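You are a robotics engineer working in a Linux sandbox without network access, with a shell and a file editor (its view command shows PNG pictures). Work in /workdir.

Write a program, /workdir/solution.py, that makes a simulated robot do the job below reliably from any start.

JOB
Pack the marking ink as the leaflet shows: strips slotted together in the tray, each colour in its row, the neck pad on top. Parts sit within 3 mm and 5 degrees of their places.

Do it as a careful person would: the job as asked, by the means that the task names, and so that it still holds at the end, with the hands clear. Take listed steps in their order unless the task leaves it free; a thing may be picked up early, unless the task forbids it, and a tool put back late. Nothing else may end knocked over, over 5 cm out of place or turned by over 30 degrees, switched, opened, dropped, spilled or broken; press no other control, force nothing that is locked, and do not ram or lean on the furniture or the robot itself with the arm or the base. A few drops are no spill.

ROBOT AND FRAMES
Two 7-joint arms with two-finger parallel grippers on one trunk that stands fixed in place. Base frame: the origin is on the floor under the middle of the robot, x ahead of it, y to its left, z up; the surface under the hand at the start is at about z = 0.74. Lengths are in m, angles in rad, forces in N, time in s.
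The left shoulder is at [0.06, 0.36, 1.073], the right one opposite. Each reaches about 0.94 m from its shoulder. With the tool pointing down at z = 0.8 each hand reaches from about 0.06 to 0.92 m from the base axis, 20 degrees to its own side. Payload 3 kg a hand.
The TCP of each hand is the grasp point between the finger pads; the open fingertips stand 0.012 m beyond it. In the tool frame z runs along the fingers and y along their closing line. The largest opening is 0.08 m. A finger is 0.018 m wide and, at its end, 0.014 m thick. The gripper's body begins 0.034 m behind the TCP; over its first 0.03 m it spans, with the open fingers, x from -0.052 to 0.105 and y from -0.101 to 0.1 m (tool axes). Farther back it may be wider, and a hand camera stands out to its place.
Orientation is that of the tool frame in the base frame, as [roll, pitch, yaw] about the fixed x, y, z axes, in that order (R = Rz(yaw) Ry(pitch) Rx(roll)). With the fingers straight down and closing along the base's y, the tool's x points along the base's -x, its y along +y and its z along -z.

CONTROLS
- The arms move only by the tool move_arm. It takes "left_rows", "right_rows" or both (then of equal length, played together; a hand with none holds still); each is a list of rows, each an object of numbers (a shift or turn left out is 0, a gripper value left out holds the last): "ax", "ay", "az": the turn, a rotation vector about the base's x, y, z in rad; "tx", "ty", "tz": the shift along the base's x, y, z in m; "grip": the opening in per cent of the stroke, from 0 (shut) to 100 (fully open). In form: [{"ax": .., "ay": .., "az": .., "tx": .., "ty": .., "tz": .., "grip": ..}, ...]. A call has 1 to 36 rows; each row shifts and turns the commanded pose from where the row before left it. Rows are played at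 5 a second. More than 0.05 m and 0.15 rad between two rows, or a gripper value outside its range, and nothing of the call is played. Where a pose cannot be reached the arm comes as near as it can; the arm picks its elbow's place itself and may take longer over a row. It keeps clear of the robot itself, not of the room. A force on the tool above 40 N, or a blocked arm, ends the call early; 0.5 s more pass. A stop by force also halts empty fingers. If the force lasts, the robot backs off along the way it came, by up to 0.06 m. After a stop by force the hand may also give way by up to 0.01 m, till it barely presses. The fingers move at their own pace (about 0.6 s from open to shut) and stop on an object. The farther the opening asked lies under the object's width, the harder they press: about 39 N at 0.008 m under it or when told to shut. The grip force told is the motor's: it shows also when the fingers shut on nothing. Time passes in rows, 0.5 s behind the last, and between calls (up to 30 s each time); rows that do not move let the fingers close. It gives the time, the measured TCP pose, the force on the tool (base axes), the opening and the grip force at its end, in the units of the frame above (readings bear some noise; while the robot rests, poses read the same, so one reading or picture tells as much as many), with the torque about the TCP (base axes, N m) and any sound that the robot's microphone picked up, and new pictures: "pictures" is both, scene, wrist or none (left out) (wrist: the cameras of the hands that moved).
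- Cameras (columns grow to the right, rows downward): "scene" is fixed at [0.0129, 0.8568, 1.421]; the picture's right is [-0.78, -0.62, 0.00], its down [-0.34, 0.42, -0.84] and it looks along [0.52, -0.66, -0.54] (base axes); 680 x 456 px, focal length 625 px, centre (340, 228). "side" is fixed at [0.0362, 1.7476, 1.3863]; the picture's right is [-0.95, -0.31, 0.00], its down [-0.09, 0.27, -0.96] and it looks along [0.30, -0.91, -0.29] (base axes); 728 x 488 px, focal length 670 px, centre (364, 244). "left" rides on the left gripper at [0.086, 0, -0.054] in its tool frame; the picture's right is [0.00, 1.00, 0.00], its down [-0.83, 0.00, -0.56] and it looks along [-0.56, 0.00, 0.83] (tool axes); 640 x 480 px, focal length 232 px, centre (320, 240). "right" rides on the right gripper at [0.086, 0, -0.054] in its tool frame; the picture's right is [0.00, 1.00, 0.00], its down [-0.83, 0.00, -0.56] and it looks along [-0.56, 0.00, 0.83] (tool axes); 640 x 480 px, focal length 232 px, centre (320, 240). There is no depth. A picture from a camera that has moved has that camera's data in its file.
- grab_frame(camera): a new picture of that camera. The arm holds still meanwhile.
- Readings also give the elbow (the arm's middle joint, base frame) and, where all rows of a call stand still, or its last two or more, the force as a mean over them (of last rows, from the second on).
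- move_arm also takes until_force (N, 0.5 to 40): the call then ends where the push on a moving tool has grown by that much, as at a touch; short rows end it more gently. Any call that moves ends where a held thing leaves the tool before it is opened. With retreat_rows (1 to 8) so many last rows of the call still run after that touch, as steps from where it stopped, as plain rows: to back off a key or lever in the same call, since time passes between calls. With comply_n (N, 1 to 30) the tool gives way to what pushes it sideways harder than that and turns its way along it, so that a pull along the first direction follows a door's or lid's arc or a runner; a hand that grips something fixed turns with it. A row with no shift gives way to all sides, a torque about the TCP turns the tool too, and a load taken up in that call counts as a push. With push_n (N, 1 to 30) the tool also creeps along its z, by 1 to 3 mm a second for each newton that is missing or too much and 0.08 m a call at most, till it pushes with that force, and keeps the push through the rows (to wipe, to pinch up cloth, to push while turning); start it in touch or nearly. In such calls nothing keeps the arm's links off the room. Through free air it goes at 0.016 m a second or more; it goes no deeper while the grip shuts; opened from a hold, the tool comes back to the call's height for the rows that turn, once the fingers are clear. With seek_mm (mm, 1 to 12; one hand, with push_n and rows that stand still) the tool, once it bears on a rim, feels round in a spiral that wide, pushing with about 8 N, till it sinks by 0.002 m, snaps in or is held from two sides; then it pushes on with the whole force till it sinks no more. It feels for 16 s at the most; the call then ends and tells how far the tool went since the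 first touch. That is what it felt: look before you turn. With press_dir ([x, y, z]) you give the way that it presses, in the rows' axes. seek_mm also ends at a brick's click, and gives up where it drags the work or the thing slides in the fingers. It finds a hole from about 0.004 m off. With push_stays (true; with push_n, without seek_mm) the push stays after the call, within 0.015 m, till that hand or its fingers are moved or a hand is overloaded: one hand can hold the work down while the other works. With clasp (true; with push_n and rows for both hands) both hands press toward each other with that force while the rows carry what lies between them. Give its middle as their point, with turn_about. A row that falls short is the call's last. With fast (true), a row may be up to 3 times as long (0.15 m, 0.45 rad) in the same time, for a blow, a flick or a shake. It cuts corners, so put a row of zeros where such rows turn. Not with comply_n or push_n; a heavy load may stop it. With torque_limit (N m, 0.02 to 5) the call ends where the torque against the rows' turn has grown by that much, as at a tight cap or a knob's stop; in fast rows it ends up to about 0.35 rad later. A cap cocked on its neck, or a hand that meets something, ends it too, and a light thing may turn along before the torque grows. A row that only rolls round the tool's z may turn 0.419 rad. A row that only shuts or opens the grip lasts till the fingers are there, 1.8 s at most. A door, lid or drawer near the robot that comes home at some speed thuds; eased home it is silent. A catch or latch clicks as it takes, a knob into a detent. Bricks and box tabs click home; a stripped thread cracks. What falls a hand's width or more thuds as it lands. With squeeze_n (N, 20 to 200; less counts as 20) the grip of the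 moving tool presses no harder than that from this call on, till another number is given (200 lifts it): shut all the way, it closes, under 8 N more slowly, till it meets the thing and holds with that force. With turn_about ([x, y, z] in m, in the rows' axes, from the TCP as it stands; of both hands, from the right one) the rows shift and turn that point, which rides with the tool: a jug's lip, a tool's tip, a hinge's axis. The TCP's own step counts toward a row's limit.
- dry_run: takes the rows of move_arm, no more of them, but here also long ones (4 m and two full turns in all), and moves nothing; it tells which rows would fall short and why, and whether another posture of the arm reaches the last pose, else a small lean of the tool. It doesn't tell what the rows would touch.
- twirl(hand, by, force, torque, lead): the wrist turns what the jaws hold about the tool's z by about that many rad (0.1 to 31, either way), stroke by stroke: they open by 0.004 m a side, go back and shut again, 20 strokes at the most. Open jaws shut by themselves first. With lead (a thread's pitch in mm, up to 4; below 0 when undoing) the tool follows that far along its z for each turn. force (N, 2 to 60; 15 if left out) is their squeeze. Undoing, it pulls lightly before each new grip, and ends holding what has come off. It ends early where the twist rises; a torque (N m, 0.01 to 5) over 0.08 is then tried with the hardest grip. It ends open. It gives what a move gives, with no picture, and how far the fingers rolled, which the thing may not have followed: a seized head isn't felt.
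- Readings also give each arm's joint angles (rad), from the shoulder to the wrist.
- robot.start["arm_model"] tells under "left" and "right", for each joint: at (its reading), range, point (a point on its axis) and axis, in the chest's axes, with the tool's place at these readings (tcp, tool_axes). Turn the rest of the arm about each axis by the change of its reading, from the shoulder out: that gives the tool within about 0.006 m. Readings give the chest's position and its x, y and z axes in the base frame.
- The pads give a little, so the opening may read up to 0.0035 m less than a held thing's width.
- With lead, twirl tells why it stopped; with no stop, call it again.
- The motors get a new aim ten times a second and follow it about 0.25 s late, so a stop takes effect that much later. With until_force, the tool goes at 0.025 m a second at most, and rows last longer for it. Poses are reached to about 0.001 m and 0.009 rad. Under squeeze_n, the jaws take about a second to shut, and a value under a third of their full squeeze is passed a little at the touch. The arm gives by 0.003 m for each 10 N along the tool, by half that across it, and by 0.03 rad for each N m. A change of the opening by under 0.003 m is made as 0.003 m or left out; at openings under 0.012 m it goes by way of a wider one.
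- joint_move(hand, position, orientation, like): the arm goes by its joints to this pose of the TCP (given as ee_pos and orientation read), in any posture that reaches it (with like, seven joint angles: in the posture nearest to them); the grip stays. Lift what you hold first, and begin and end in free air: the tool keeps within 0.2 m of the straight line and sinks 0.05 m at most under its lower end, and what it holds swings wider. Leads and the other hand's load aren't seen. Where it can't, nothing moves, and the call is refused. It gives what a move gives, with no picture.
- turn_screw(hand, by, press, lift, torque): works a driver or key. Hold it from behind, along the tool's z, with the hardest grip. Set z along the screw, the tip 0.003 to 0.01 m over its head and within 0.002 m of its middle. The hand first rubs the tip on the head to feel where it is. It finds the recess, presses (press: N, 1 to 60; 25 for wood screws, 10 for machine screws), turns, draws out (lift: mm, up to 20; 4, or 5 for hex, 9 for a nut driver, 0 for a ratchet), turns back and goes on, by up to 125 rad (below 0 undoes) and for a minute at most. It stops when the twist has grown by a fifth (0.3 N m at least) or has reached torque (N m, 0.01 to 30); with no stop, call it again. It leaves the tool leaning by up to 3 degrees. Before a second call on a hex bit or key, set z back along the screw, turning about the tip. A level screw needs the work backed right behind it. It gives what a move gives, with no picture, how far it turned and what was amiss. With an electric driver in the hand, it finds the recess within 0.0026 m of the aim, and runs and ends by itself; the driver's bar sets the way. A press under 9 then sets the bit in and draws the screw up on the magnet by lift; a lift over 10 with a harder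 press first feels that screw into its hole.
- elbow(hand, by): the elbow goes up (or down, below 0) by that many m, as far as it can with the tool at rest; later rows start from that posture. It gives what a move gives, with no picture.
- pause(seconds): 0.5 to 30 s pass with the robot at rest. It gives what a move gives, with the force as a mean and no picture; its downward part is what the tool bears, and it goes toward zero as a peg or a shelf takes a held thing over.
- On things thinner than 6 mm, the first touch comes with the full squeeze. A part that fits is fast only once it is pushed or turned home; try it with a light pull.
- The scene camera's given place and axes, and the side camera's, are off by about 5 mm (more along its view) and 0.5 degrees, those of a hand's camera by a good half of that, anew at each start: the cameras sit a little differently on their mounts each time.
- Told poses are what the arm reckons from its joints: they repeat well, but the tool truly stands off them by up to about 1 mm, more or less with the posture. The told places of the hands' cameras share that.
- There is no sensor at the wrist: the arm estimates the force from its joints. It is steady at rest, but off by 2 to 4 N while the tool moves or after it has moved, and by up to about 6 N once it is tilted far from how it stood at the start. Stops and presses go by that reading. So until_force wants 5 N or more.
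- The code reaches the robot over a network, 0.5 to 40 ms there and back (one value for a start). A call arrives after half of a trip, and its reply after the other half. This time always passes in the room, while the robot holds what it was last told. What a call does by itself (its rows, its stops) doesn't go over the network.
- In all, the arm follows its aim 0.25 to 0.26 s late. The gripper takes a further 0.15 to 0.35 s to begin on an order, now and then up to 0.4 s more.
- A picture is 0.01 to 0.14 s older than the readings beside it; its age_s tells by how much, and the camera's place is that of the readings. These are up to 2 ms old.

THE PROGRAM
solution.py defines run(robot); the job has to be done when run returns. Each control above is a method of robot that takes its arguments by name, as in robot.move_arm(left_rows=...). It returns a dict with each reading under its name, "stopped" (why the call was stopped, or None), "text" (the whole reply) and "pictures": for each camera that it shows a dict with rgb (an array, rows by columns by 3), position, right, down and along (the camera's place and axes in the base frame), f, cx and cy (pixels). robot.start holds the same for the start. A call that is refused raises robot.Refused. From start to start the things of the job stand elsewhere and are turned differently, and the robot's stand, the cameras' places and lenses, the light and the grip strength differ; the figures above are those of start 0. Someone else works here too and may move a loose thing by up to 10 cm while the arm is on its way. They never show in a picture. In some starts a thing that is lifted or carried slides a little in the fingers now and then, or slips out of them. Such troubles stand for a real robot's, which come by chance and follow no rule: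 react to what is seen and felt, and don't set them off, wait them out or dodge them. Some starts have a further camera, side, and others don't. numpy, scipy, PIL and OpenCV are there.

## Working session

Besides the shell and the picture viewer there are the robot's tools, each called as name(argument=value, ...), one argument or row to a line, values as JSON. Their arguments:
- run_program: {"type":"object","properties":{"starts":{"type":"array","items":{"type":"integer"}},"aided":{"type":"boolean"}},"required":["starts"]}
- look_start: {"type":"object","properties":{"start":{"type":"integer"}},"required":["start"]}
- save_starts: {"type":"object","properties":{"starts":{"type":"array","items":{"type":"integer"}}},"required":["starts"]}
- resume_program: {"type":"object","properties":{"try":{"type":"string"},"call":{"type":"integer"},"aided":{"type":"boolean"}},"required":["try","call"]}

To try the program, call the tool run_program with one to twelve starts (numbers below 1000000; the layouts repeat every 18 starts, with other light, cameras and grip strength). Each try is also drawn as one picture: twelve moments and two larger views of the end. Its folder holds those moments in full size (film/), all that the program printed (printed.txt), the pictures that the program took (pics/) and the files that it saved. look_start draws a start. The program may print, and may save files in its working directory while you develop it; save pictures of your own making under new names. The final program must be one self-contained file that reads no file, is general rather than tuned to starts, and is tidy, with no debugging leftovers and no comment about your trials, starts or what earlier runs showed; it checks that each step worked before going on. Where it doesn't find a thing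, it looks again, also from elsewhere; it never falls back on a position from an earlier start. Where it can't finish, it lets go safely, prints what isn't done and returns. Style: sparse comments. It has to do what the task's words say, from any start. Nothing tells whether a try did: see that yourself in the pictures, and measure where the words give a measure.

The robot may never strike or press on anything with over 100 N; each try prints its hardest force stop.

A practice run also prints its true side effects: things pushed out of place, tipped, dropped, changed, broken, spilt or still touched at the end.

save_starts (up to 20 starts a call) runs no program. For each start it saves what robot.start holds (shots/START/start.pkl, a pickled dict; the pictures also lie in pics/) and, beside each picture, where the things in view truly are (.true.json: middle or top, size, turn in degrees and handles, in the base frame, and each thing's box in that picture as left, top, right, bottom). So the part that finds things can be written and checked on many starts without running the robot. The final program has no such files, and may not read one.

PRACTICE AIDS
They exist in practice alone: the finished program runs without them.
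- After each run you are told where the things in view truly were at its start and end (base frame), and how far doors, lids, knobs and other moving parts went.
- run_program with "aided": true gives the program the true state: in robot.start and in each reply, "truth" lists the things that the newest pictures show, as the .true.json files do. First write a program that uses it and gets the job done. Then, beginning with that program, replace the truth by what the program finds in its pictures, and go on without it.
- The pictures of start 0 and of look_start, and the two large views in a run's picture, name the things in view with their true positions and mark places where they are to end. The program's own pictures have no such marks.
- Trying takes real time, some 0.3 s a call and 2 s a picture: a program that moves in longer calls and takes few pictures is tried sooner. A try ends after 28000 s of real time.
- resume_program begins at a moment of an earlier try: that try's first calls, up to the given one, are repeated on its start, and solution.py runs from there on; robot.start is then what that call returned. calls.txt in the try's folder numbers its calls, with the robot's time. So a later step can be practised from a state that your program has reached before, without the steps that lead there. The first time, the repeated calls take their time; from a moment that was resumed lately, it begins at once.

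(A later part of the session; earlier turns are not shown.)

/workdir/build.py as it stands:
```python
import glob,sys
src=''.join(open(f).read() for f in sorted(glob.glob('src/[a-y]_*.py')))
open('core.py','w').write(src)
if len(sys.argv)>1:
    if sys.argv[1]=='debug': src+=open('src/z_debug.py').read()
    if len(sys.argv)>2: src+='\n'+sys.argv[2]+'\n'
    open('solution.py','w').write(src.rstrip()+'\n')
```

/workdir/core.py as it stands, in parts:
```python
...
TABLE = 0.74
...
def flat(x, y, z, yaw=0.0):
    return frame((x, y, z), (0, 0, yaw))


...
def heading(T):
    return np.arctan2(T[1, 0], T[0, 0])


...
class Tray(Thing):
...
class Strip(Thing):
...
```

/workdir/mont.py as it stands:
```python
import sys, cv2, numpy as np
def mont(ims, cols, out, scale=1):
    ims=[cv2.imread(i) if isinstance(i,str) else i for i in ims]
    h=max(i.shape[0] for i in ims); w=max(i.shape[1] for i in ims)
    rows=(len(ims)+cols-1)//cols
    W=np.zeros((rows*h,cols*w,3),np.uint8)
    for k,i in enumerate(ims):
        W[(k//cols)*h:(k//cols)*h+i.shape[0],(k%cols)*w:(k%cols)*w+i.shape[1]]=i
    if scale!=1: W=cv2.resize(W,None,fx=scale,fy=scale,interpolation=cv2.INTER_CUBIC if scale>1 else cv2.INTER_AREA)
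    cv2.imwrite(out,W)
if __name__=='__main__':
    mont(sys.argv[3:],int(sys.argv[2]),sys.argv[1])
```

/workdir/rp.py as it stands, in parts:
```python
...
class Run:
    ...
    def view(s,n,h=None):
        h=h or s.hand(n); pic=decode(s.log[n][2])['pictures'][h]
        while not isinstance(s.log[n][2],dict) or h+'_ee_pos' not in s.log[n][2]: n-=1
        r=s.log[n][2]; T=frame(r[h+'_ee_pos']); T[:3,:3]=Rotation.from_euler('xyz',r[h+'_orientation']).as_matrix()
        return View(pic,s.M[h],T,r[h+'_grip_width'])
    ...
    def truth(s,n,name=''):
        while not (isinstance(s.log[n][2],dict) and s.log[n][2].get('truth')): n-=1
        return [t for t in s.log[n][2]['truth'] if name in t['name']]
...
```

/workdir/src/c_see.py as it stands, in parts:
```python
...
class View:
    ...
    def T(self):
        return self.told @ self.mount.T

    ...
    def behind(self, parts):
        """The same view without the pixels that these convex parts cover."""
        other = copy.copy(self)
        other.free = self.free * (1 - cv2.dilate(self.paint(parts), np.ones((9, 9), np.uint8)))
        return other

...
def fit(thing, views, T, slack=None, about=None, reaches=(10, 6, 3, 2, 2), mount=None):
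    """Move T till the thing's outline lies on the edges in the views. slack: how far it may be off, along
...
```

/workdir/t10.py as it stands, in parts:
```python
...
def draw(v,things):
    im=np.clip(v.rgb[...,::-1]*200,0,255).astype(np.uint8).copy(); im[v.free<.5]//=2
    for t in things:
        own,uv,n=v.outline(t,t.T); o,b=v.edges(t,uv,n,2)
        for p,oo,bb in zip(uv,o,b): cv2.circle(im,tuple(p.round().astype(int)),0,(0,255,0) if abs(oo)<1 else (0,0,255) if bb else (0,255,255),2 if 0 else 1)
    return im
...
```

```bash
cd /workdir && sed -n 14,41p runs/020_start67/dbg.txt | cut -c1-200; cat src/z_debug.py | sed -n 1,90p
```

```text
36 66s feel 0.0 F[-2.3, 0.9, 6.3]
38 69s refresh tray (0.6759,0.0123,0.7400,-95.7) s0.64 c0.00 h207 d2.4
38 69s seated long strip True
39 69s choose == left long strip grasp 0.47 lean 0.12/0.12 roll -0.00 pick 0.596 put 0.627
40 72s refresh strip rack (0.6667,0.2743,0.7400,-83.5) s0.52 c0.01 h262 d1.0
42 75s feel 0.0 F[-0.8, -0.2, 0.0]
45 80s check_grasp long strip s1.00 c0.00 h15 [2.4 -0.5 0.0 -0.0 0.0 -1.0] w2.4 true [-1.6 -0.2 0.0] tilt 0
45 80s refresh tray (0.6745,0.0113,0.7400,-95.9) s0.58 c0.00 h121 d1.7
47 85s feel 0.0 F[-0.3, 1.1, 4.7]
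49 88s refresh tray (0.6757,0.0101,0.7400,-95.8) s0.65 c0.00 h195 d1.7
49 88s seated long strip True
50 88s choose == left short strip grasp 0.00 lean -0.00/-0.00 roll 0.00 pick 0.451 put 0.606
51 90s refresh strip rack (0.6669,0.2756,0.7400,-83.3) s0.52 c0.00 h248 d1.2
53 94s feel 0.0 F[-0.4, -0.1, 0.8]
56 99s check_grasp short strip s0.76 c0.00 h13 [0.6 -0.9 0.0 0.0 -0.0 -1.4] w2.4 true [0.3 -0.5 -0.2] tilt 0
56 99s refresh tray (0.6764,0.0114,0.7400,-95.3) s0.63 c0.00 h154 d1.5
58 105s feel 2.9 F[-0.3, -0.4, 0.4]
60 108s refresh tray (0.6768,0.0109,0.7400,-96.1) s0.55 c0.00 h197 d0.7
60 108s seated short strip True
61 108s choose == left short strip grasp 0.00 lean -0.00/-0.00 roll 0.00 pick 0.489 put 0.624
62 111s refresh strip rack (0.6665,0.2761,0.7400,-83.3) s0.60 c0.01 h246 d0.7
64 114s feel 0.0 F[-0.5, 0.6, 0.6]
   sound FORCED SLIDE 64 short strip 9.2
68 121s check_grasp short strip s1.00 c0.00 h19 [1.0 -0.1 0.0 -0.0 -0.0 0.0] w2.2 true [-1.6 -0.7 8.8] tilt 0
68 121s refresh tray (0.6782,0.0123,0.7400,-96.1) s0.64 c0.00 h158 d2.0
70 124s feel 76.0 F[-0.3, 0.9, -0.2]
!! TROUBLE 70 123.7 put the short strip does not go down to its place
76 141s locate tray (0.6793,0.0126,0.7400,-98.9) s0.46 c0.01 h145


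# ==== development only ====
import pickle as _pickle, traceback as _tb, time as _time
_TXT = [None]
def _say(*a):
    print(*a, file=_TXT[0], flush=True)
def _p(T):
    return 'None' if T is None else '(%.4f,%.4f,%.4f,%.1f)' % (*T[:3, 3], np.degrees(heading(T)))
class _Rec:
    def __init__(s, robot):
        s.robot, s.start, s.Refused = robot, robot.start, robot.Refused
        s.f = open('log.pkl', 'wb'); s.n = 0; s.clock = 0; s.truth = robot.start.get('truth')
        s.dump('start', {}, robot.start)
    def dump(s, name, kw, r):
        if isinstance(r, dict):
            r = dict(r)
            if r.get('pictures'):
                r['pictures'] = {k: {**p, 'rgb': cv2.imencode('.png', np.asarray(p['rgb']), [cv2.IMWRITE_PNG_COMPRESSION, 1])[1]} for k, p in r['pictures'].items()}
        _pickle.dump((name, kw, r), s.f); s.f.flush()
    def __getattr__(s, name):
        def call(**kw):
            s.n += 1; s.last = name
            try:
                r = getattr(s.robot, name)(**kw)
            except s.Refused as e:
                s.dump(name, kw, str(e)); _say('   refused', name, str(e)[:200]); raise
            s.dump(name, kw, r); s.clock = r.get('clock', s.clock); s.truth = r.get('truth') or s.truth
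            if name == 'dry_run' and 'every row is in reach' not in r['text']: _say('   dry:', r['text'][:200])
            if r.get('stopped') and "row's line" not in r['stopped']: _say('   stop:', s.n, s.clock, r['stopped'][:100])
            for w in ('thud', 'click', 'crack'):
                if w in r.get('text', ''): _say('   sound', s.n, w)
            return r
        return call
def _wrap(cls, name, show):
    f = getattr(cls, name)
    def g(self, *a, **k):
        try:
            r = f(self, *a, **k)
        except Trouble as e:
            if not getattr(e, 'told', 0): _say('!! TROUBLE', _R[0].n, _R[0].clock, name, e); e.told = 1
            raise
        t = show(self, r, *a, **k)
        if t: _say('%d %.0fs %s %s' % (_R[0].n, _R[0].clock, name, t))
        return r
    setattr(cls, name, g)
_R = [None]
def _m(m): return 'none' if not m else 's%.2f c%.2f h%d' % (m.share, m.clash, m.hits)
def _v(x): return '[' + ' '.join('%.1f' % (1000 * a) for a in x) + ']'
def _held(job, hand):
    tr = [t for t in _R[0].truth or [] if t['name'].split()[0] == hand.load.name.split()[0]]
    T = hand.T @ inverse(hand.grasp.T); c = apply(T, [0, 0, .048 if 'bottle' in hand.load.name else .033])
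    t = min(tr, key=lambda t: np.linalg.norm(t['centre'] - c), default=None)
    return '' if not t or np.linalg.norm(t['centre'] - c) > .05 else ' true %s tilt %s' % (_v((t['centre'] - c) @ hand.T[:3, :3]), t['tilt'])
_LAST = [None, None]
_fit = fit
def fit(thing, views, T, *a, **k):
    _LAST[0] = _fit(thing, views, T, *a, **k); _LAST[1] = T
    return _LAST[0]
def _b(b): return '%s%.3f,%.3f' % (b.name[:3], *b.middle[:2]) + ('' if not b.astray else '!z%.3f,t%.0f,h%.0f' % (b.middle[2], np.degrees(np.arccos(min(b.T[2, 2], 1))), np.degrees(np.arctan2(b.T[1, 2], b.T[0, 2]))))
_wrap(Bench, 'locate', lambda s, r, thing, views, *a: '%s %s %s' % (thing.name, _p(thing.T), _m(r)))
_refresh = Bench.refresh
def _refresh2(s, thing, view, within):
    try: _refresh(s, thing, view, within)
    finally: _say('%d %.0fs refresh %s %s %s d%.1f' % (_R[0].n, _R[0].clock, thing.name, _p(_LAST[0].T), _m(_LAST[0]), 1000 * apart(_LAST[0].T, _LAST[1])))
Bench.refresh = _refresh2
_wrap(Job, 'calibrate', lambda s, r, hand: '%s %s %.2f' % (hand.name, _v(twist(hand.mount.T)), hand.mount.swell))
_wrap(Bench, 'take_stock', lambda s, r, *v: '%s %s' % (r, ' '.join(map(_b, s.strays))))
_wrap(Bench, 'read_leaflet', lambda s, r, v: str(r))
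_wrap(Job, 'choose', lambda s, r, *a, **k: None if not r else '== %s %s grasp %.2f lean %.2f/%.2f roll %.2f pick %.3f put %.3f' % (r.hand.name, r.thing.name, r.grasp.cost / 2, r.hand.coordinates(r.pick)[4], r.hand.coordinates(r.pick if r.put is None else r.put)[4], r.hand.coordinates(r.pick)[5], r.hand.stretch(r.pick), 0 if r.put is None else r.hand.stretch(r.put)))
_wrap(Job, 'check_grasp', lambda s, r, hand, view: '%s %s %s' % (hand.load.name, _m(_LAST[0]), _v(twist(inverse(view.tool) @ _LAST[0].T @ inverse(_LAST[1]) @ view.tool))) + ' w%.1f' % (hand.opening * 1000) + _held(s, hand))
_wrap(Job, 'seated', lambda s, r, hand, place, thing, view: '%s %s' % (place.name, r) + (' %s %s' % (_v(twist(inverse(s.bench.tray.T) @ thing.like(thing.T, s.bench.tray.T))), _m(_LAST[0])) if thing is s.bench.pad else ''))
_wrap(Hand, 'feel', lambda s, r, *a, **k: '%.1f F%s' % (r * 1000, s.reply[s.name + '_contact_force']))
_wrap(Job, 'set_down', lambda s, r, hand, T: 'RELAY %s' % _p(T))
_wrap(Job, 'make_room', lambda s, r, thing: 'RELAY room for %s' % _b(thing))
_wrap(Job, 'hand_over', lambda s, r, giver, t: 'HANDOVER from %s %s moved %s cost %.1f' % (giver.name, _m(_LAST[0]), _v(twist(inverse(_LAST[1]) @ _LAST[0].T)), s.other(giver).grasp.cost) + _held(s, s.other(giver)))
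_wrap(Job, 'drag', lambda s, r, *a, **k: 'SHOVE %s %s %s' % (r, a[1:], k) if r else '')
_wrap(Job, 'survey', lambda s, r, spot: 'odd: ' + str([(t['name'][:5], t['centre'], t['yaw'], t['tilt']) for t in _R[0].truth or [] if t['tilt'] > 2]) + ' seen ' + ' '.join(map(_b, s.bench.strays)) + (' pad ' + _p(s.bench.pad.T) if len(s.bench.packed) == 17 else ''))
_wrap(Hand, 'settle', lambda s, r: 'UNWOUND' if _R[0].last == 'joint_move' else '')
for _n in ('step', 'prepare', 'withdraw', 'put_back'): _wrap(Job, _n, lambda *a, **k: None)
_run = run
def run(robot, out='dbg.txt', rec=_Rec):
    _TXT[0] = open(out, 'w'); _R[0] = rec(robot)
    try:
        _run(_R[0])
    except Exception:
        _say(_tb.format_exc()); raise
    _say('END', _R[0].n, _R[0].clock)

# forced drops for stress tests: _DROPS = {kind: chance}
```

```bash
cd /workdir && grep -n -E "feel|check_grasp|refresh tray" runs/020_start67/dbg.txt | sed -n 22,60p | cut -c1-130; cat rp.py | head -50; python - <<'E'
from rp import *
r=Run('020_start67')
for n in (61,68,70,97,122,126,133,141,159,200,204):
    try:
        t=r.log[n][2].get('truth')
        print(n,[(x['name'][:7],[round(1000*c,1) for c in x['centre']],x['yaw'],x['tilt']) for x in t if 'strip' in x['name'] or 'tray' in x['name']])
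    except Exception as e: print(n,e)
E
```

```text
62:108 212s check_grasp short strip s0.85 c0.00 h17 [-0.4 0.0 0.0 -0.0 0.0 0.1] w1.8 true [-1.5 0.2 17.5] tilt 0
64:110 217s feel 20.3 F[-0.2, -0.4, 0.0]
65:114 222s feel 0.0 F[-1.3, 0.6, 5.2]
69:119 228s feel 0.0 F[-0.1, 0.0, -0.1]
70:122 234s check_grasp short strip s1.00 c0.00 h22 [3.0 -0.5 0.0 -0.0 0.0 -0.7] w2.4 true [-0.3 -0.0 -0.3] tilt 0
71:122 234s refresh tray (0.6787,0.0119,0.7400,-96.5) s0.63 c0.00 h152 d1.6
72:124 240s feel 3.0 F[-1.1, -0.4, 0.2]
73:126 242s refresh tray (0.6795,0.0126,0.7400,-96.4) s0.56 c0.00 h202 d1.1
77:130 249s feel 0.0 F[-0.9, -0.6, 0.9]
78:133 255s check_grasp short strip s1.00 c0.00 h15 [-1.3 -0.6 0.0 0.0 0.0 -0.9] w2.4 true [0.5 0.1 -0.3] tilt 0
79:133 255s refresh tray (0.6808,0.0139,0.7400,-96.4) s0.70 c0.00 h167 d1.8
80:135 259s feel 35.4 F[0.0, 1.3, 1.5]
93:162 320s check_grasp short strip s1.00 c0.00 h19 [0.1 -0.6 0.0 -0.0 0.0 -1.0] w2.4 true [-0.4 -0.5 0.3] tilt 0
95:164 325s feel 23.8 F[-0.3, -0.3, 0.3]
108:191 379s check_grasp short strip s0.95 c0.00 h19 [1.0 -0.9 0.0 -0.0 0.0 -1.3] w2.4 true [-0.9 0.1 -0.5] tilt 2
110:193 385s feel 4.3 F[-0.3, -0.4, 0.0]
114:199 392s feel 0.0 F[-0.4, -1.0, 0.9]
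115:202 397s check_grasp short strip s1.00 c0.00 h17 [-0.6 -0.5 -0.0 0.0 0.0 -0.7] w2.4 true [-0.0 0.1 3.4] tilt 0
116:202 397s refresh tray (0.6808,0.0138,0.7400,-95.5) s0.67 c0.00 h163 d5.4
117:204 402s feel 38.4 F[-1.2, -0.1, 2.4]
130:235 465s check_grasp short strip s1.00 c0.00 h19 [-0.6 -0.7 0.0 0.0 -0.0 -1.1] w2.4 true [-0.4 -0.2 3.2] tilt 0
132:237 470s feel 28.1 F[0.1, 0.5, -0.1]
140:246 494s check_grasp short strip s1.00 c0.00 h19 [0.3 -0.7 0.0 0.0 0.0 -1.1] w2.4 true [-1.2 -0.3 2.7] tilt 0
142:248 499s feel 27.8 F[-1.4, 0.3, 0.6]
155:279 562s check_grasp short strip s0.95 c0.00 h18 [0.2 -0.2 0.0 0.0 -0.0 -0.2] w2.4 true [-0.5 -0.2 3.1] tilt 0
157:281 567s feel 28.0 F[-0.5, -0.4, 0.5]
165:290 590s check_grasp short strip s0.95 c0.00 h18 [0.1 -0.4 0.0 0.0 -0.0 -0.6] w2.4 true [-1.1 -0.2 2.8] tilt 0
167:292 595s feel 28.0 F[0.2, 0.2, 0.3]
169:295 597s check_grasp short strip s0.94 c0.00 h17 [0.2 -0.6 -0.0 0.0 -0.0 -0.9] w2.4 true [-1.2 0.1 3.0] tilt 0
171:297 602s feel 27.8 F[-0.2, 0.5, 1.0]
173:298 603s feel 36.8 F[-0.6, 0.7, -0.7]
import pickle,cv2,numpy as np,re
from core import *
from mont import mont
from t10 import draw
def read(d):
    out=[]
    with open(f'runs/{d}/log.pkl','rb') as f:
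        while True:
            try: out.append(pickle.load(f))
            except EOFError: break
    return out
def decode(r):
    if isinstance(r,dict) and r.get('pictures'):
        r=dict(r); r['pictures']={k:{**p,'rgb':cv2.imdecode(p['rgb'],1)} for k,p in r['pictures'].items()}
    return r
class Run:
    def __init__(s,d):
        s.d=d; s.log=read(d); s.txt=open(f'runs/{d}/dbg.txt').read(); s.M={'left':Mount(),'right':Mount()}
        for h,v,sw in re.findall(r'calibrate (\w+) \[(.*)\] (\S+)',s.txt):
            x=np.array(list(map(float,v.split())))/1000; s.M[h].T=frame(x[:3],x[3:]); s.M[h].swell=float(sw)
    def hand(s,n):
        name,kw,r=s.log[n]; return kw.get('camera') or ('left' if 'left_rows' in kw else 'right')
    def view(s,n,h=None):
        h=h or s.hand(n); pic=decode(s.log[n][2])['pictures'][h]
        while not isinstance(s.log[n][2],dict) or h+'_ee_pos' not in s.log[n][2]: n-=1
        r=s.log[n][2]; T=frame(r[h+'_ee_pos']); T[:3,:3]=Rotation.from_euler('xyz',r[h+'_orientation']).as_matrix()
        return View(pic,s.M[h],T,r[h+'_grip_width'])
    def pics(s,a,b): return [n for n in range(a,min(b,len(s.log))) if isinstance(s.log[n][2],dict) and s.log[n][2].get('pictures')]
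    def truth(s,n,name=''):
        while not (isinstance(s.log[n][2],dict) and s.log[n][2].get('truth')): n-=1
        return [t for t in s.log[n][2]['truth'] if name in t['name']]
def img(v,t=''):
    im=np.clip(np.maximum(v.rgb[...,::-1],0)**.8*210,0,255).astype(np.uint8).copy(); cv2.putText(im,str(t),(5,470),0,.7,(0,255,255),2); return im
if __name__=='__main__':
    import sys
    R=Run(sys.argv[1]); ns=R.pics(int(sys.argv[2]),int(sys.argv[3])+1)
    mont([img(R.view(n),n) for n in ns],min(3,len(ns)),'v/a.png')
61 [('bottle ', [676.0, 10.0, 775.0], -96.0, 0), ('long st', [653.0, 13.0, 777.0], -96.0, 0), ('long st', [700.0, 9.0, 777.0], -96.0, 0), ('short s', [681.0, 58.0, 777.0], -5.0, 0), ('short s', [627.0, 271.0, 785.0], -83.0, 0), ('short s', [666.0, 276.0, 785.0], -83.0, 0)]
68 [('bottle ', [676.0, 10.0, 775.0], -96.0, 0), ('long st', [653.0, 13.0, 777.0], -96.0, 0), ('long st', [700.0, 9.0, 777.0], -96.0, 0), ('short s', [681.0, 58.0, 777.0], -5.0, 0), ('short s', [633.0, 15.0, 884.0], -6.0, 0), ('short s', [666.0, 276.0, 785.0], -83.0, 0)]
70 [('bottle ', [678.0, 11.0, 775.0], -97.0, 0), ('long st', [654.0, 14.0, 777.0], -97.0, 0), ('long st', [701.0, 9.0, 777.0], -97.0, 0), ('short s', [683.0, 58.0, 777.0], -6.0, 0), ('short s', [681.0, 12.0, 841.0], -5.0, 2), ('short s', [666.0, 276.0, 785.0], -83.0, 0)]
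97 [('bottle ', [678.0, 11.0, 775.0], -97.0, 0), ('long st', [654.0, 14.0, 777.0], -97.0, 0), ('long st', [701.0, 9.0, 777.0], -97.0, 0), ('short s', [683.0, 58.0, 777.0], -6.0, 0), ('short s', [741.0, 331.0, 875.0], -83.0, 1), ('short s', [666.0, 276.0, 785.0], -83.0, 0)]
122 [('bottle ', [678.0, 11.0, 775.0], -97.0, 0), ('long st', [654.0, 14.0, 777.0], -97.0, 0), ('long st', [701.0, 9.0, 777.0], -97.0, 0), ('short s', [683.0, 58.0, 777.0], -6.0, 0), ('short s', [746.0, 283.0, 785.0], -83.0, 0), ('short s', [630.0, 17.0, 893.0], -6.0, 0)]
126 [('bottle ', [679.0, 11.0, 775.0], -96.0, 0), ('long st', [656.0, 14.0, 777.0], -96.0, 0), ('long st', [702.0, 9.0, 777.0], -96.0, 0), ('short s', [684.0, 58.0, 777.0], -6.0, 1), ('short s', [746.0, 283.0, 785.0], -83.0, 0), ('short s', [679.0, 11.0, 777.0], -6.0, 0)]
133 [('bottle ', [679.0, 11.0, 775.0], -96.0, 0), ('long st', [656.0, 14.0, 777.0], -96.0, 0), ('long st', [702.0, 9.0, 777.0], -96.0, 0), ('short s', [684.0, 58.0, 777.0], -6.0, 1), ('short s', [630.0, -29.0, 893.0], -7.0, 0), ('short s', [679.0, 11.0, 777.0], -6.0, 0)]
141 [('bottle ', [680.0, 11.0, 775.0], -96.0, 0), ('long st', [657.0, 13.0, 777.0], -96.0, 0), ('long st', [704.0, 9.0, 777.0], -96.0, 0), ('short s', [685.0, 58.0, 777.0], -5.0, 0), ('short s', [330.0, 500.0, 1096.0], 0.0, 0), ('short s', [680.0, 11.0, 777.0], -6.0, 0)]
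159 [('bottle ', [680.0, 11.0, 775.0], -96.0, 0), ('long st', [657.0, 13.0, 777.0], -96.0, 0), ('long st', [704.0, 9.0, 777.0], -96.0, 0), ('short s', [685.0, 58.0, 777.0], -5.0, 0), ('short s', [330.0, 500.0, 1096.0], 0.0, 0), ('short s', [680.0, 11.0, 777.0], -6.0, 0)]
200 [('bottle ', [680.0, 11.0, 775.0], -96.0, 0), ('long st', [657.0, 13.0, 777.0], -96.0, 0), ('long st', [704.0, 9.0, 777.0], -96.0, 0), ('short s', [685.0, 58.0, 777.0], -5.0, 0), ('short s', [745.0, 284.0, 785.0], -83.0, 0), ('short s', [680.0, 11.0, 777.0], -6.0, 0)]
204 [('bottle ', [681.0, 10.0, 775.0], -96.0, 0), ('long st', [658.0, 12.0, 777.0], -95.0, 0), ('long st', [705.0, 8.0, 777.0], -95.0, 0), ('short s', [686.0, 57.0, 777.0], -5.0, 0), ('short s', [678.0, -33.0, 810.0], -5.0, 0), ('short s', [682.0, 10.0, 777.0], -5.0, 0)]
```

```bash
cd /workdir && cat src/c_see.py | sed -n 1,215p; cat t10.py | head -30
```

```text
# ---------------------------------------------------------------- seeing

def finger_parts(opening):
    """The two fingers in the tool frame, with some margin."""
    parts = []
    for side in (-1, 1):
        for sections in (((.013, 0, .015), (-.013, 0, .017)), ((-.008, .004, .018), (-.036, .008, .04))):
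            parts.append(np.vstack([grid((-.011, .011), side * (opening / 2 + np.array([inner, outer])), [z])
                                    for z, inner, outer in sections]))
    return parts


class Mount:
    """How a hand's camera truly sits, relative to its told place."""

    def __init__(self):
        self.T = np.eye(4)
        self.swell = 0.0


class View:
    def __init__(self, picture, mount, tool_pose, opening):
        self.mount, self.tool, self.opening = mount, tool_pose, opening
        u, _, vt = np.linalg.svd(np.c_[picture["right"], picture["down"], picture["along"]])
        self.told = frame(picture["position"])
        self.told[:3, :3] = u @ vt
        self.f = picture["f"]
        self.centre = np.array([picture["cx"], picture["cy"]]) - .5
        rgb = cv2.GaussianBlur(np.asarray(picture["rgb"], np.float32), (0, 0), .7)
        self.size = rgb.shape[:2]
        upper = rgb[:self.size[0] * 5 // 8:4, ::4].reshape(-1, 3)
        pale = upper.min(1)
        low, high = np.percentile(pale, [80, 97])
        self.rgb = rgb / np.median(upper[(pale >= low) & (pale <= high)], 0)
        self.tints, self.traced = {}, []
        hand = [apply(tool_pose, p) for p in finger_parts(opening)]
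        blind = cv2.dilate(self.paint(hand), np.ones((13, 13), np.uint8))
        blind[int(self.project(apply(tool_pose, [(.031, 0, -.034)]))[0, 1]):] = 1
        self.free = 1 - blind.astype(np.float32)

    @property
    def T(self):
        return self.told @ self.mount.T

    def project(self, points):
        q = apply(inverse(self.T), points)
        return self.centre + self.f * q[:, :2] / np.maximum(q[:, 2:], .01)

    def paint(self, parts):
        mask = np.zeros(self.size, np.uint8)
        for part in parts:
            cv2.fillConvexPoly(mask, cv2.convexHull((self.project(part) * 8).round().astype(np.int32)), 1, 8, 3)
        return mask

    def distance(self, point):
        return np.linalg.norm(point - self.T[:3, 3])

    def behind(self, parts):
        """The same view without the pixels that these convex parts cover."""
        other = copy.copy(self)
        other.free = self.free * (1 - cv2.dilate(self.paint(parts), np.ones((9, 9), np.uint8)))
        return other

    def tint(self, name):
        """How much each pixel looks like the named material, 0 to 1."""
        if not self.tints:
            r, g, b = cv2.split(np.log(self.rgb + .03))
            warm, light = r - g, (r + g + b) / 3
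            chroma, hue = np.hypot(warm, g - b), np.arctan2(g - b, warm)

            def hued(degrees, width, strength):
                off = np.degrees(abs(wrap(hue - np.float32(np.radians(degrees)))))
                return ramp(chroma, .6 * strength, strength) * ramp(off, 1.4 * width, width)

            t = dict(card=hued(57, 20, .28), red=hued(3, 18, .55), green=hued(150, 25, .32), blue=hued(-115, 25, .4),
                     black=ramp(chroma, .2, .12) * ramp(light, -.45, -.8),
                     rack=hued(18, 24, .17) * ramp(chroma, .6, .45) * ramp(light, -.4, -.7),
                     bare=ramp(chroma, .2, .12) * ramp(light, -.65, -.4))
            t["pale"] = t["bare"] * ramp(light, -.45, -.3)
            t["tray"] = t["card"] * ramp(warm, .25, .3)
            t["brown"] = np.minimum(t["card"] + t["rack"], 1)
            t["ink"] = t["red"] + t["green"] + t["blue"]
            t["print"] = 1 - t["bare"]
            self.tints.update(t)
        return self.tints[name]

    def lines(self):
        """The straight edges beside card: the ends of the longer ones, and a picture of their doubled angles."""
        if not self.traced:
            light = np.clip(80 * np.log(self.rgb[..., 1:].mean(2) + .05) + 230, 0, 255).astype(np.uint8)
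            ends = cv2.createLineSegmentDetector(0, 1.0, .6, 1.0).detect(light)[0]
            ends = np.zeros((0, 2, 2)) if ends is None else ends.reshape(-1, 2, 2)
            along, middle = ends[:, 1] - ends[:, 0], ends.mean(1)
            card = np.maximum(*(sample(self.tint("card"), middle + side * square(along)) for side in (-2.5, 2.5)))
            length = np.linalg.norm(along, axis=1) * (card > .5) * (sample(self.free, middle) > .9)
            field = np.zeros((*self.size, 2), np.float32)
            for k in np.argsort(length)[np.sum(length < 12):]:
                cv2.line(field, *(8 * ends[k]).round().astype(int).tolist(), doubled(along[k]).tolist(), 4, 8, 3)
            self.traced += [ends[length > 20], field]
        return self.traced

    def rays(self, uv):
        return np.concatenate([(uv - self.centre) / self.f, np.ones_like(uv[..., :1])], -1) @ self.T[:3, :3].T

    def read(self, name, points):
        """The tint at these points, and whether each is in sight."""
        uv = self.project(points)
        return sample(self.tint(name), uv), sample(self.free, uv) > .9

    def outline(self, thing, T):
        """Points along the thing's outline in this view: in its own frame, in pixels, and outward normals."""
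        world = [apply(T, part) for part in thing.parts]
        covered, eye = self.paint(world).astype(np.float32), (inverse(T) @ self.T)[:3, 3]
        rims, ways = thing.rims(eye)
        found = [np.c_[rims, square(self.project(apply(T, rims + .01 * ways)) - self.project(apply(T, rims)))]]
        for part, points in zip(thing.parts, world):
            uv = self.project(points)
            ring = cv2.convexHull(uv.astype(np.float32), returnPoints=False)[:, 0]
            ring = np.r_[ring, ring[0]]
            along = np.diff(uv[ring], axis=0)
            length = np.maximum(np.linalg.norm(along, axis=1), 1e-6)
            ends = np.r_[0, np.cumsum(length)]
            at = np.arange(1, ends[-1], max(2.5, ends[-1] / 500))
            k = np.searchsorted(ends, at) - 1
            share = ((at - ends[k]) / length[k])[:, None]
            own, normal = part[ring[k]] * (1 - share) + part[ring[k + 1]] * share, square(along[k])
            found.append(np.c_[own, normal][sample(covered, self.project(apply(T, own)) + 2.2 * normal) < .2])
        own, normal = np.split(np.vstack(found), [3], axis=1)
        points = apply(T, own)
        uv = self.project(points)
        keep = thing.judged(own, eye) & (apply(inverse(self.T), points)[:, 2] > .02)
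        keep &= (sample(self.free, uv + 3 * normal) > .9) & (sample(self.free, uv - 3 * normal) > .9)
        return own[keep], uv[keep], normal[keep]

    def edges(self, thing, uv, normal, reach):
        """For each outline point: how far out the thing's edge lies (nan if none), and whether bare
        table shows where the thing should be."""
        steps = np.arange(-reach - 3, reach + 3.01, .5)
        spots = uv[:, None] + normal[:, None] * steps[:, None]
        colour, tint = sample(self.rgb, spots), sample(self.tint(thing.tint), spots)
        steps = steps[6:-6]
        slope = np.linalg.norm(colour[:, 2:] - colour[:, :-2], axis=2)
        before, here, after = slope[:, 4:-6], slope[:, 5:-5], slope[:, 6:-4]
        inside = np.max([tint[:, k:k - 12] for k in range(4)], 0)
        change = inside - np.minimum(tint[:, 9:-3], tint[:, 10:-2])
        if thing.astray and thing.tint in ("card", "black"):
            change = np.maximum(change, inside * ramp(here, .02, .06))
        peak = (here >= before) & (here >= after) & (change > .45) & (here > .02)
        score = peak * change * np.sqrt(here) * (1 - .4 * abs(steps) / reach)
        k, i = score.argmax(1), np.arange(len(uv))
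        a, b, c = before[i, k], here[i, k], after[i, k]
        offset = steps[k] + .25 * (c - a) / np.maximum(2 * b - a - c, 1e-6)
        bare = np.minimum(*(sample(self.tint("bare"), uv - inset * normal) for inset in (2, 4.5))) > .6
        return np.where(score[i, k] > 0, offset, np.nan), bare


def sample(image, uv):
    if len(uv) > 30000:
        return np.concatenate([sample(image, part) for part in np.array_split(uv, 2)])
    spots = np.asarray(uv, np.float32).reshape(len(uv), -1, 2) if len(uv) else np.zeros((1, 1, 2), np.float32)
    values = cv2.remap(image, spots, None, cv2.INTER_LINEAR, borderValue=0)[:len(uv)]
    return values.reshape(uv.shape[:-1] + image.shape[2:])


def square(along):
    """Unit normals of these directions in a picture."""
    return along[:, ::-1] * (1, -1) / np.maximum(np.linalg.norm(along, axis=1, keepdims=True), 1e-9)


def doubled(along):
    """Unit vectors at twice the angle of these directions, so that opposite ones become alike."""
    angle = 2 * np.arctan2(along[..., 1], along[..., 0])
    return np.stack([np.cos(angle), np.sin(angle)], -1)


def spread(edges):
    """Five points along each of these edges, which are pairs of points."""
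    return edges[:, :1] + (edges[:, 1:] - edges[:, :1]) * np.linspace(.1, .9, 5)[:, None]


class Match:
    """A fitted pose; hits: outline points that agree; share: their part of those in sight; clash: the
    part that lies over bare table instead."""

    def __init__(self, T, hits, total, bare):
        self.T, self.hits = T, hits
        self.share, self.clash = hits / max(total, 1), bare / max(hits + bare, 1)

    @property
    def good(self):
        return self.hits >= 20 and self.share > .35 and self.clash < .27 and self.share - self.clash > .2

    @property
    def fair(self):
        """Enough for a thing that is expected there."""
        return self.good or self.hits >= 20 and self.share > .22 and self.clash < .15

    @property
    def merit(self):
        return (self.share - self.clash) * self.hits ** .3


def fit(thing, views, T, slack=None, about=None, reaches=(10, 6, 3, 2, 2), mount=None):
    """Move T till the thing's outline lies on the edges in the views. slack: how far it may be off, along
    and round the axes of about. With mount, that camera's seat and the swell of its edges are fitted too."""
    start = F = frame(T[:3, 3]) if about is None else about
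    link = inverse(F) @ T
    prior = np.r_[slack or thing.slack, (.004,) * 3 + (.006,) * 3 + (.3,) if mount else (0,) * 7]
    free = prior > 0
    for reach in reaches:
        rows, errors, limits, total, bare = [], [], [], 0, 0
        for view in views:
            own, uv, normal = view.outline(thing, F @ link)
            offset, empty = view.edges(thing, uv, normal, reach)
            ok, seen = np.isfinite(offset), inverse(view.T) @ F
import pickle,sys,time,cv2,numpy as np
from core import *
from mont import mont
def draw(v,things):
    im=np.clip(v.rgb[...,::-1]*200,0,255).astype(np.uint8).copy(); im[v.free<.5]//=2
    for t in things:
        own,uv,n=v.outline(t,t.T); o,b=v.edges(t,uv,n,2)
        for p,oo,bb in zip(uv,o,b): cv2.circle(im,tuple(p.round().astype(int)),0,(0,255,0) if abs(oo)<1 else (0,0,255) if bb else (0,255,255),2 if 0 else 1)
    return im
if __name__=='__main__':
  for s in map(int,sys.argv[1:]):
    log,tr=pickle.load(open(f'runs/005_start{s}/log.pkl','rb')); M={'left':Mount(),'right':Mount()}
    V=[(tag,a,View(pic,M[a],T,w)) for tag,a,pic,T,w in log]
    sv=[v for tag,a,v in V if tag=='survey']; out=[]; things=[]
    t0=time.time()
    for th in (Tray(),Rack(),Pad(),Leaflet()):
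        ms=[fit(th,sv,T) for T in search(th,sv,count=3)]
        out.append(th.name+' '+' '.join(f'[{m.T[0,3]:.3f},{m.T[1,3]:.3f},{np.degrees(heading(m.T)):.0f} h{m.hits} s{m.share:.2f} c{m.clash:.2f}]' for m in ms))
        if ms: th.T=ms[0].T; things.append(th)
    for ink in INKS:
        th=Bottle(ink); ms=[fit(th,sv,T,(.05,.05,0,0,0,0),(5,3,2)) for T in search(th,sv,count=5)]
        out.append(ink+' '+' '.join(f'[{m.T[0,3]:.3f},{m.T[1,3]:.3f} h{m.hits} s{m.share:.2f} c{m.clash:.2f}]' for m in ms))
        things+=[Bottle(ink,m.T) for m in ms[:3]]
    print(s,round(time.time()-t0,1),'s'); print('\n'.join(out))
    mont([draw(v,things) for v in sv],2,'v/a.png',1.5)
```

```bash
cd /workdir && cat src/b_things.py | sed -n 1,250p
```

```text
# ---------------------------------------------------------------- the things

# The tool's pose in the thing's frame, its cost, and the openings: on the thing, to take it and to let it go.
# Its use: "pack" serves for all, "stand" not in the tray, "hold" not for putting down, "lift" only for picking up.
Grasp = collections.namedtuple("Grasp", "T cost width wide narrow use", defaults=["pack"])


class Thing:
    """A rigid thing. parts: convex point sets that make its outline; marks: (tint, points, weight)
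    that a coarse search scores; hull: points that the hands keep clear of; turns: its symmetry;
    slack: how far a fit may move it; entry: how far it slides in to its place; room: how much
    free table it needs round its middle; astray: it does not stand as it should."""
    parts = marks = hull = grasps = ()
    astray = False
    yaws = np.radians(np.arange(0, 180, 3))
    turns = (0, np.pi)
    slack = (.05, .05, 0, 0, 0, .5)
    lie = np.eye(4)
    T = None

    @property
    def xy(self):
        return self.T[:2, 3]

    @property
    def middle(self):
        return apply(self.T, (self.hull.min(0) + self.hull.max(0)) / 2)

    @property
    def bulk(self):
        return np.vstack([self.hull, *self.parts])

    @property
    def body(self):
        return apply(self.T, self.bulk)

    def at(self, T):
        other = copy.copy(self)
        other.T = T
        return other

    def judged(self, points, eye):
        """Which points of the outline can be relied on when seen from the eye."""
        return np.ones(len(points), bool)

    def rims(self, eye):
        """Points on the edges of its holes as seen from the eye, and the edges' directions."""
        return np.zeros((2, 0, 3))

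    def variants(self, T):
        return [T @ flat(0, 0, 0, turn) for turn in self.turns]

    def like(self, T, former):
        """The pose, among those that look like T, that is turned most like the former one."""
        return T if former is None else max(self.variants(T), key=lambda V: np.trace(V[:3, :3].T @ former[:3, :3]))


class Tray(Thing):
    name, tint = "tray", "card"
    parts = [grid((-.0965, .0965), (-.073, .073), (0, RIM))]
    marks = [("tray", border(.090, .067, RIM, .03), 1), ("tray", border(.090, .067, 0, .03), 1),
             ("tray", border(.106, .083, RIM, .03), -.7), ("tray", border(.106, .083, 0, .03), -.3)]
    hull = np.vstack([border(.0965, .073, z, .008) for z in (.01, .03, .05, RIM)])

    def covers(self, point):
        return np.all(abs(apply(inverse(self.T), point)[:2]) < (.0965, .073))


class Pad(Thing):
    name, tint, entry, room = "neck pad", "card", .03, .13
    holes = grid(PITCH * (np.arange(4) - 1.5), PITCH * (np.arange(3) - 1), [.004])
    parts = [grid((-.0965, .0965), (-.073, .073), (0, .004))] + [
        grid((s * .0935, s * .0965), (-.073, .073), (0, .0297)) for s in (-1, 1)]
    marks = [("card", grid(PITCH * (np.arange(5) - 2) * .96, (-.067, -.0235, .0235, .067), [.004]), 1),
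             ("card", grid(PITCH * (np.arange(3) - 1), PITCH * (np.arange(3) - 1), [.004]), .5),
             ("card", holes, -1.2), ("card", grid(np.linspace(-.08, .08, 5), (-.082, .082), [.004]), -.3)]
    face = grid((-.0935, .0935), (-.073, .073), [.004])[[0, 1, 3, 2]]
    hull = np.vstack([border(.0965, .073, .004, .01), grid((-.095, .095), np.linspace(-.072, .072, 19), [.03])])
    # By a flap, where the inner finger will come down between two caps.
    grasps = [Grasp(tool((.095, y, .023), yaw, lean), 2 * abs(lean), .003, .018, .0125)
              for lean in (0, -.15, .15, -.3) for y in (-PITCH / 2, PITCH / 2) for yaw in (-np.pi / 2, np.pi / 2)]

    def judged(self, points, eye):
        """On the tray only the near edges of the holes stand out."""
        if self.astray or self.T is None or self.T[2, 3] < TABLE + RIM / 2:
            return super().judged(points, eye)
        return np.all(abs(points[:, :2]) < (.09, .07), 1) & (points[:, 2] > 0)

    def rims(self, eye):
        out = np.tile(lathe([(.0154, 0)], 16), (len(self.holes), 1))
        points = np.repeat(self.holes, 16, 0) + out
        points[((eye - points) * out).sum(1) < 0, 2] = 0
        return points, np.cross((0, 0, 1), out)


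class Strip(Thing):
    tint, entry = "card", STRIP_HEIGHT

    def __init__(self, long, slot=None):
        self.name, self.slot = "long strip" if long else "short strip", slot
        self.half = half = .0915 if long else .068
        faces = (-.0015, .0015)
        self.parts = [np.vstack([grid((-half, half), faces, (.006, STRIP_HEIGHT - .006)),
                                 grid((.0035 - half, half - .0035), faces, (0, STRIP_HEIGHT))])]
        self.hull = grid(np.linspace(-half, half, 24), [0], np.linspace(0, STRIP_HEIGHT, 6))
        self.face = grid((-half, half), [0], (0, STRIP_HEIGHT))[[0, 1, 3, 2]]
        self.gaps = grid((-PITCH, 0, PITCH) if long else (-PITCH / 2, PITCH / 2), [0],
                         .033 + np.linspace(.003, .026, 8) * (1 if long else -1))
        self.grasps = [Grasp(tool((x, 0, STRIP_HEIGHT - depth), 0, lean), 2 * abs(lean) + 30 * abs(x), .003, .016, .014)
                       for x in ((0, -.0235, .0235, -.06, .06) if long else (0, -PITCH, PITCH))
                       for lean, depth in ((0, .009), (-.15, .008), (.12, .006), (-.3, .005), (-.4, .004))]
        # For a strip that has fallen: by its faces anywhere round its border, or else by both long edges.
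        along = np.linspace(.011 - half, half - .011, 5)
        for lean in np.arange(-5, 7) * np.pi / 6:
            x, z = -np.sign(round(np.sin(lean), 1)), np.sign(round(np.cos(lean), 1))
            spots = grid([x * along[-1]] if x else along, [0], .033 + .022 * np.array([z] if z else (-1, 0, 1)))
            self.grasps += [Grasp(tool(spot, 0, lean), 3, .003, .016, .014, "hold") for spot in spots]
        for x, side, lean in itertools.product(along, (-1, 1), (0, -.4, .25)):
            T = frame((x, 0, .033), (side * np.pi / 2, 0, 0)) @ tool((0, 0, .009 * abs(np.sin(lean)) + .0005), 0, lean)
            self.grasps.append(Grasp(T @ frame((0, 0, -.012)), 5 + 2 * abs(lean), STRIP_HEIGHT, .08, .08, "lift"))

    def lying(self):
        """The way that will point up once it lies flat, the height of its middle then, spots along
        its middle plane to press on, and the ways in which it can be drawn and pushed."""
        spots = apply(self.T, grid(np.linspace(-1, 1, 5) * (self.half - .016), [0], (.016, .033, .05)))
        return self.T[:3, 1] * np.sign(self.T[2, 1]), .0015, spots, list(lathe([(1, 0)], 16)), []

    def rims(self, eye):
        if abs(eye[1]) < .35 * np.linalg.norm(eye):
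            return super().rims(eye)
        toward = np.array([0, np.sign(eye[1]), 0])
        out = np.repeat([(1, 0, 0), (-1, 0, 0)], len(self.gaps), 0)
        return np.tile(self.gaps, (2, 1)) + .0018 * out + .0015 * toward, np.cross(toward, out)


class Rack(Thing):
    name, tint = "strip rack", "brown"
    yaws = np.radians(np.arange(0, 360, 3))
    turns = (0,)
    stand = [grid((-.0695, .0695), (-.1, .1), (0, .012))] + [
        grid((s * .0605, s * .0685), (-.1, .1), (0, .032)) for s in (-1, 1)]
    hull = np.vstack([border(.0685, .1, .032, .008), grid(np.linspace(-.05, .05, 7), np.linspace(-.1, .1, 13), [.012])])

    slots = [flat(0, .04 * k, .012) for k in range(-2, 3)]

    def __init__(self):
        self.strips = [Strip(k > 2, slot) for k, slot in enumerate(self.slots)]

    @property
    def vacant(self):
        return [self.T @ slot for slot in self.slots if all(apart(slot, strip.slot) > .01 for strip in self.strips)]

    @property
    def parts(self):
        return self.stand + [apply(strip.slot, strip.parts[0]) for strip in self.strips]

    @property
    def marks(self):
        return [("brown", border(.062, .094, .01, .03), 1), ("brown", border(.08, .112, .01, .03), -.7),
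                ("rack", border(.064, .094, .03, .03), .5), ("tray", grid((-.04, 0, .04), (-.06, 0, .06), [.03]), -1)] + [
            ("card", apply(strip.slot, grid(np.linspace(-1, 1, 5) * (strip.half - .008), [0], [.058])), .14)
            for strip in self.strips]


class Bottle(Thing):
    entry, room, yaws = STRIP_HEIGHT, .035, [0.0]
    turns = np.radians(np.arange(0, 360, 7.5))
    parts = [lathe([(.019, 0), (.02, .002), (.02, .052), (.0185, .058), (.015, .0625), (.0095, .0655)]),
             lathe([(.0095, .065), (.0095, .078)]), lathe([(.012, .077), (.012, BOTTLE_HEIGHT)])]
    hull = lathe([(.02, 0), (.02, .018), (.02, .036), (.02, .055), (.012, .08), (.012, BOTTLE_HEIGHT)], 12)
    # By the cap, or last by the body. The steep leans are for far bottles and for those that lie.
    grasps = [Grasp(tool((0, 0, .088), 0, lean) @ frame((0, 0, -.005 * (abs(lean) > 1.3))), 2 * abs(lean), .024, .038, .032)
              for lean in (0, .12, -.15, -.3, -.42, -.6, .6, -.8, .8, 1, -1.2, 1.2, -1.35, 1.35, -1.57, 1.57)]
    grasps += [Grasp(tool((0, 0, z), 0, lean) @ frame((0, 0, -.005)), 2 * abs(lean), .04, .054, .048, "stand")
               for z, lean in ((.035, -1.57), (.035, 1.57), (.012, -2), (.012, -2.3))]

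    def __init__(self, ink, T=None):
        self.T, self.tint, self.name = T, ink, ink + " bottle"
        self.marks = [(ink, lathe([(.007, .095)], 6), 1), (ink, lathe([(.013, .055)], 6), 1),
                      (ink, lathe([(.024, .095)], 10), -.8), (ink, lathe([(.032, .055)], 10), -.7)]

    @property
    def upright(self):
        return self.T is None or self.T[2, 2] > .99

    @property
    def slack(self):
        return .05, .05, 0, 0, 0, 0 if self.upright else .5

    @property
    def astray(self):
        return not self.upright or self.T is not None and self.T[2, 3] > TABLE + .002

    def lying(self):
        axis = self.T[:3, 2]
        along, across = unit(axis * (1, 1, 0)), unit(np.cross(axis, (0, 0, 1)))
        drawn = [] if self.upright else [along, -along]
        pushed = [across, -across] if self.middle[2] < TABLE + .024 else []
        return unit((0, 0, 1) - axis[2] * axis), .02, apply(self.T, grid([0], [0], (.02, .04))), drawn, pushed

    def judged(self, points, eye):
        """The pale label hides the outline of the body, and from above that of the foot too."""
        return (points[:, 2] > .048) | (points[:, 2] < .004) & (np.hypot(*eye[:2]) > .47 * eye[2])


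def tipped(tilt, height):
    """The pose of a bottle that is tilted by that angle, with its shoulder at that height over the origin."""
    return frame((0, 0, height), (0, tilt, 0)) @ frame((0, 0, -.055))


class FallenBottle(Bottle):
    """What the search looks for when a bottle no longer stands on the table."""
    yaws = np.radians(np.arange(0, 360, 15))
    lies = [tipped(np.radians(tilt), height) for tilt, height in (
        (90, .02), (90, .045), (90, .09), (90, .12), (65, .045), (65, .095), (30, .065), (30, .11), (0, .065), (0, .125))]

    def __init__(self, ink, lie):
        super().__init__(ink)
        self.lie = lie
        self.marks = [(name, apply(lie, grid([0], ys, zs)), weight) for name, ys, zs, weight in (
            (ink, [0], (.06, .07, .08, .09), 1), (ink, (-.012, .012), [.052], .8), (ink, [0], [.115], -.4),
            (ink, (-.024, .024), (.075, .09), -.8), ("bare", (-.01, .01), (.003, .02, .035), -.4))]


def on_sheet(us, vs):
    """Points of the leaflet, which leans back by 30 degrees; u to its reader's right, v up the slant."""
    return np.array([(v * .5, -u, v * .866) for u in us for v in vs])


class Leaflet(Thing):
    """Known by its 'from above' panel, whose middle is at u = 0."""
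    name, tint = "leaflet", "print"
    yaws = np.radians(np.arange(-60, 61, 4))
    turns = (0,)
    rows = [on_sheet([u], (.0305, .0525, .0745)) for u in (-.033, -.011, .011, .033)]
    parts = [on_sheet((-.045, .045), (.019, .087))]
    marks = [("ink", np.vstack(rows), 1.5), ("card", on_sheet((-.022, 0, .022), (.0415, .0635)), .7),
             ("print", on_sheet((-.04, -.02, 0, .02, .04), (.024, .082)), .5),
             ("print", on_sheet((-.053, .053), (.0305, .0525, .0745)), -1),
             ("print", on_sheet((-.03, 0, .03), (.011, .095)), -1)]
    hull = on_sheet(np.linspace(-.315, .113, 36), np.linspace(0, .31, 28))


class Place:
    """Where a part belongs, in the tray's frame."""

    def __init__(self, name, at):
        self.name, self.at, self.part = name, at, None
```

```bash
cd /workdir && python build.py && sed -n 215,245p src/c_see.py && python - <<'E'
from rp import *
R=Run('020_start67')
ims=[]
for n in (122,133,202):
    v=R.view(n); 
    t=R.truth(n,'bottle tray')[0] if R.truth(n,'bottle tray') else R.truth(n)[0]
    tray=Tray(); tray.T=flat(*t['centre'][:2],TABLE,np.radians(t['yaw']))
    st=[x for x in R.truth(n,'short') if x['centre'][2]>.85][0]
    S=Strip(False); S.T=flat(*st['centre'][:2],st['centre'][2]-.033,np.radians(st['yaw']))
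    vv=v.behind([S.body])
    m=fit(tray,[vv],tray.T); print(n,t['centre'],t['yaw'],m.T[:2,3],np.degrees(heading(m.T)),m.share,m.hits)
    tray.T=m.T
    im=draw(vv,[tray]); ims.append(cv2.resize(im[0:330,120:520],None,fx=1.6,fy=1.6))
cv2.imwrite('v/a.png',np.hstack(ims))
E
```

```text
            ok, seen = np.isfinite(offset), inverse(view.T) @ F
            limit = .7 + .0003 * view.f / apply(seen @ link, own)[:, 2]
            total += len(own)
            bare += np.sum(empty & ~(abs(offset) < limit + .3))
            p, normal = apply(link, own[ok]), normal[ok]
            q = apply(seen, p)
            g = view.f / q[:, 2:] * np.c_[normal, -(normal * q[:, :2]).sum(1) / q[:, 2]]
            h = g @ seen[:3, :3]
            camera = np.c_[-g, -np.cross(q, g), np.ones(len(q))] * (view.mount is mount)
            rows.append(np.c_[h, np.cross(p, h), camera])
            errors.append(offset[ok] - view.mount.swell)
            limits.append(limit[ok])
        J, e = np.vstack(rows)[:, free], np.concatenate(errors)
        sofar = np.r_[twist(inverse(start) @ F), (*twist(mount.T), mount.swell) if mount else (0,) * 7][free]
        stiff, x = 1 / prior[free] ** 2, np.zeros(free.sum())
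        for scale in (reach, reach / 2, reach / 4, reach / 5):
            w = 1 / (1 + ((e - J @ x) / scale) ** 2) ** 2
            H = J.T @ (J * w[:, None]) + np.diag(stiff)
            x = np.linalg.solve(H, J.T @ (w * e) - stiff * sofar)
        step = np.zeros(13)
        step[free] = x
        F = F @ frame(step[:3], step[3:6])
        if mount:
            mount.T = mount.T @ frame(step[6:9], step[9:12])
            mount.swell += step[12]
    return Match(F @ link, int(np.sum(abs(e - J @ x) < np.concatenate(limits))), total, bare)


def search(thing, views, area, count, cell=.004):
    """Likely poses of the thing on the table, best first, from tints seen at its marks."""
    edge = int(.16 / cell)
122 [0.678, 0.011, 0.775] -97.0 [0.67856496 0.01197497] -96.45718414365065 0.6131687242798354 149
133 [0.679, 0.011, 0.775] -96.0 [0.68071362 0.01391218] -96.3910355258381 0.6958333333333333 167
202 [0.68, 0.011, 0.775] -96.0 [0.68075143 0.01382252] -95.47699409559877 0.6680327868852459 163
```

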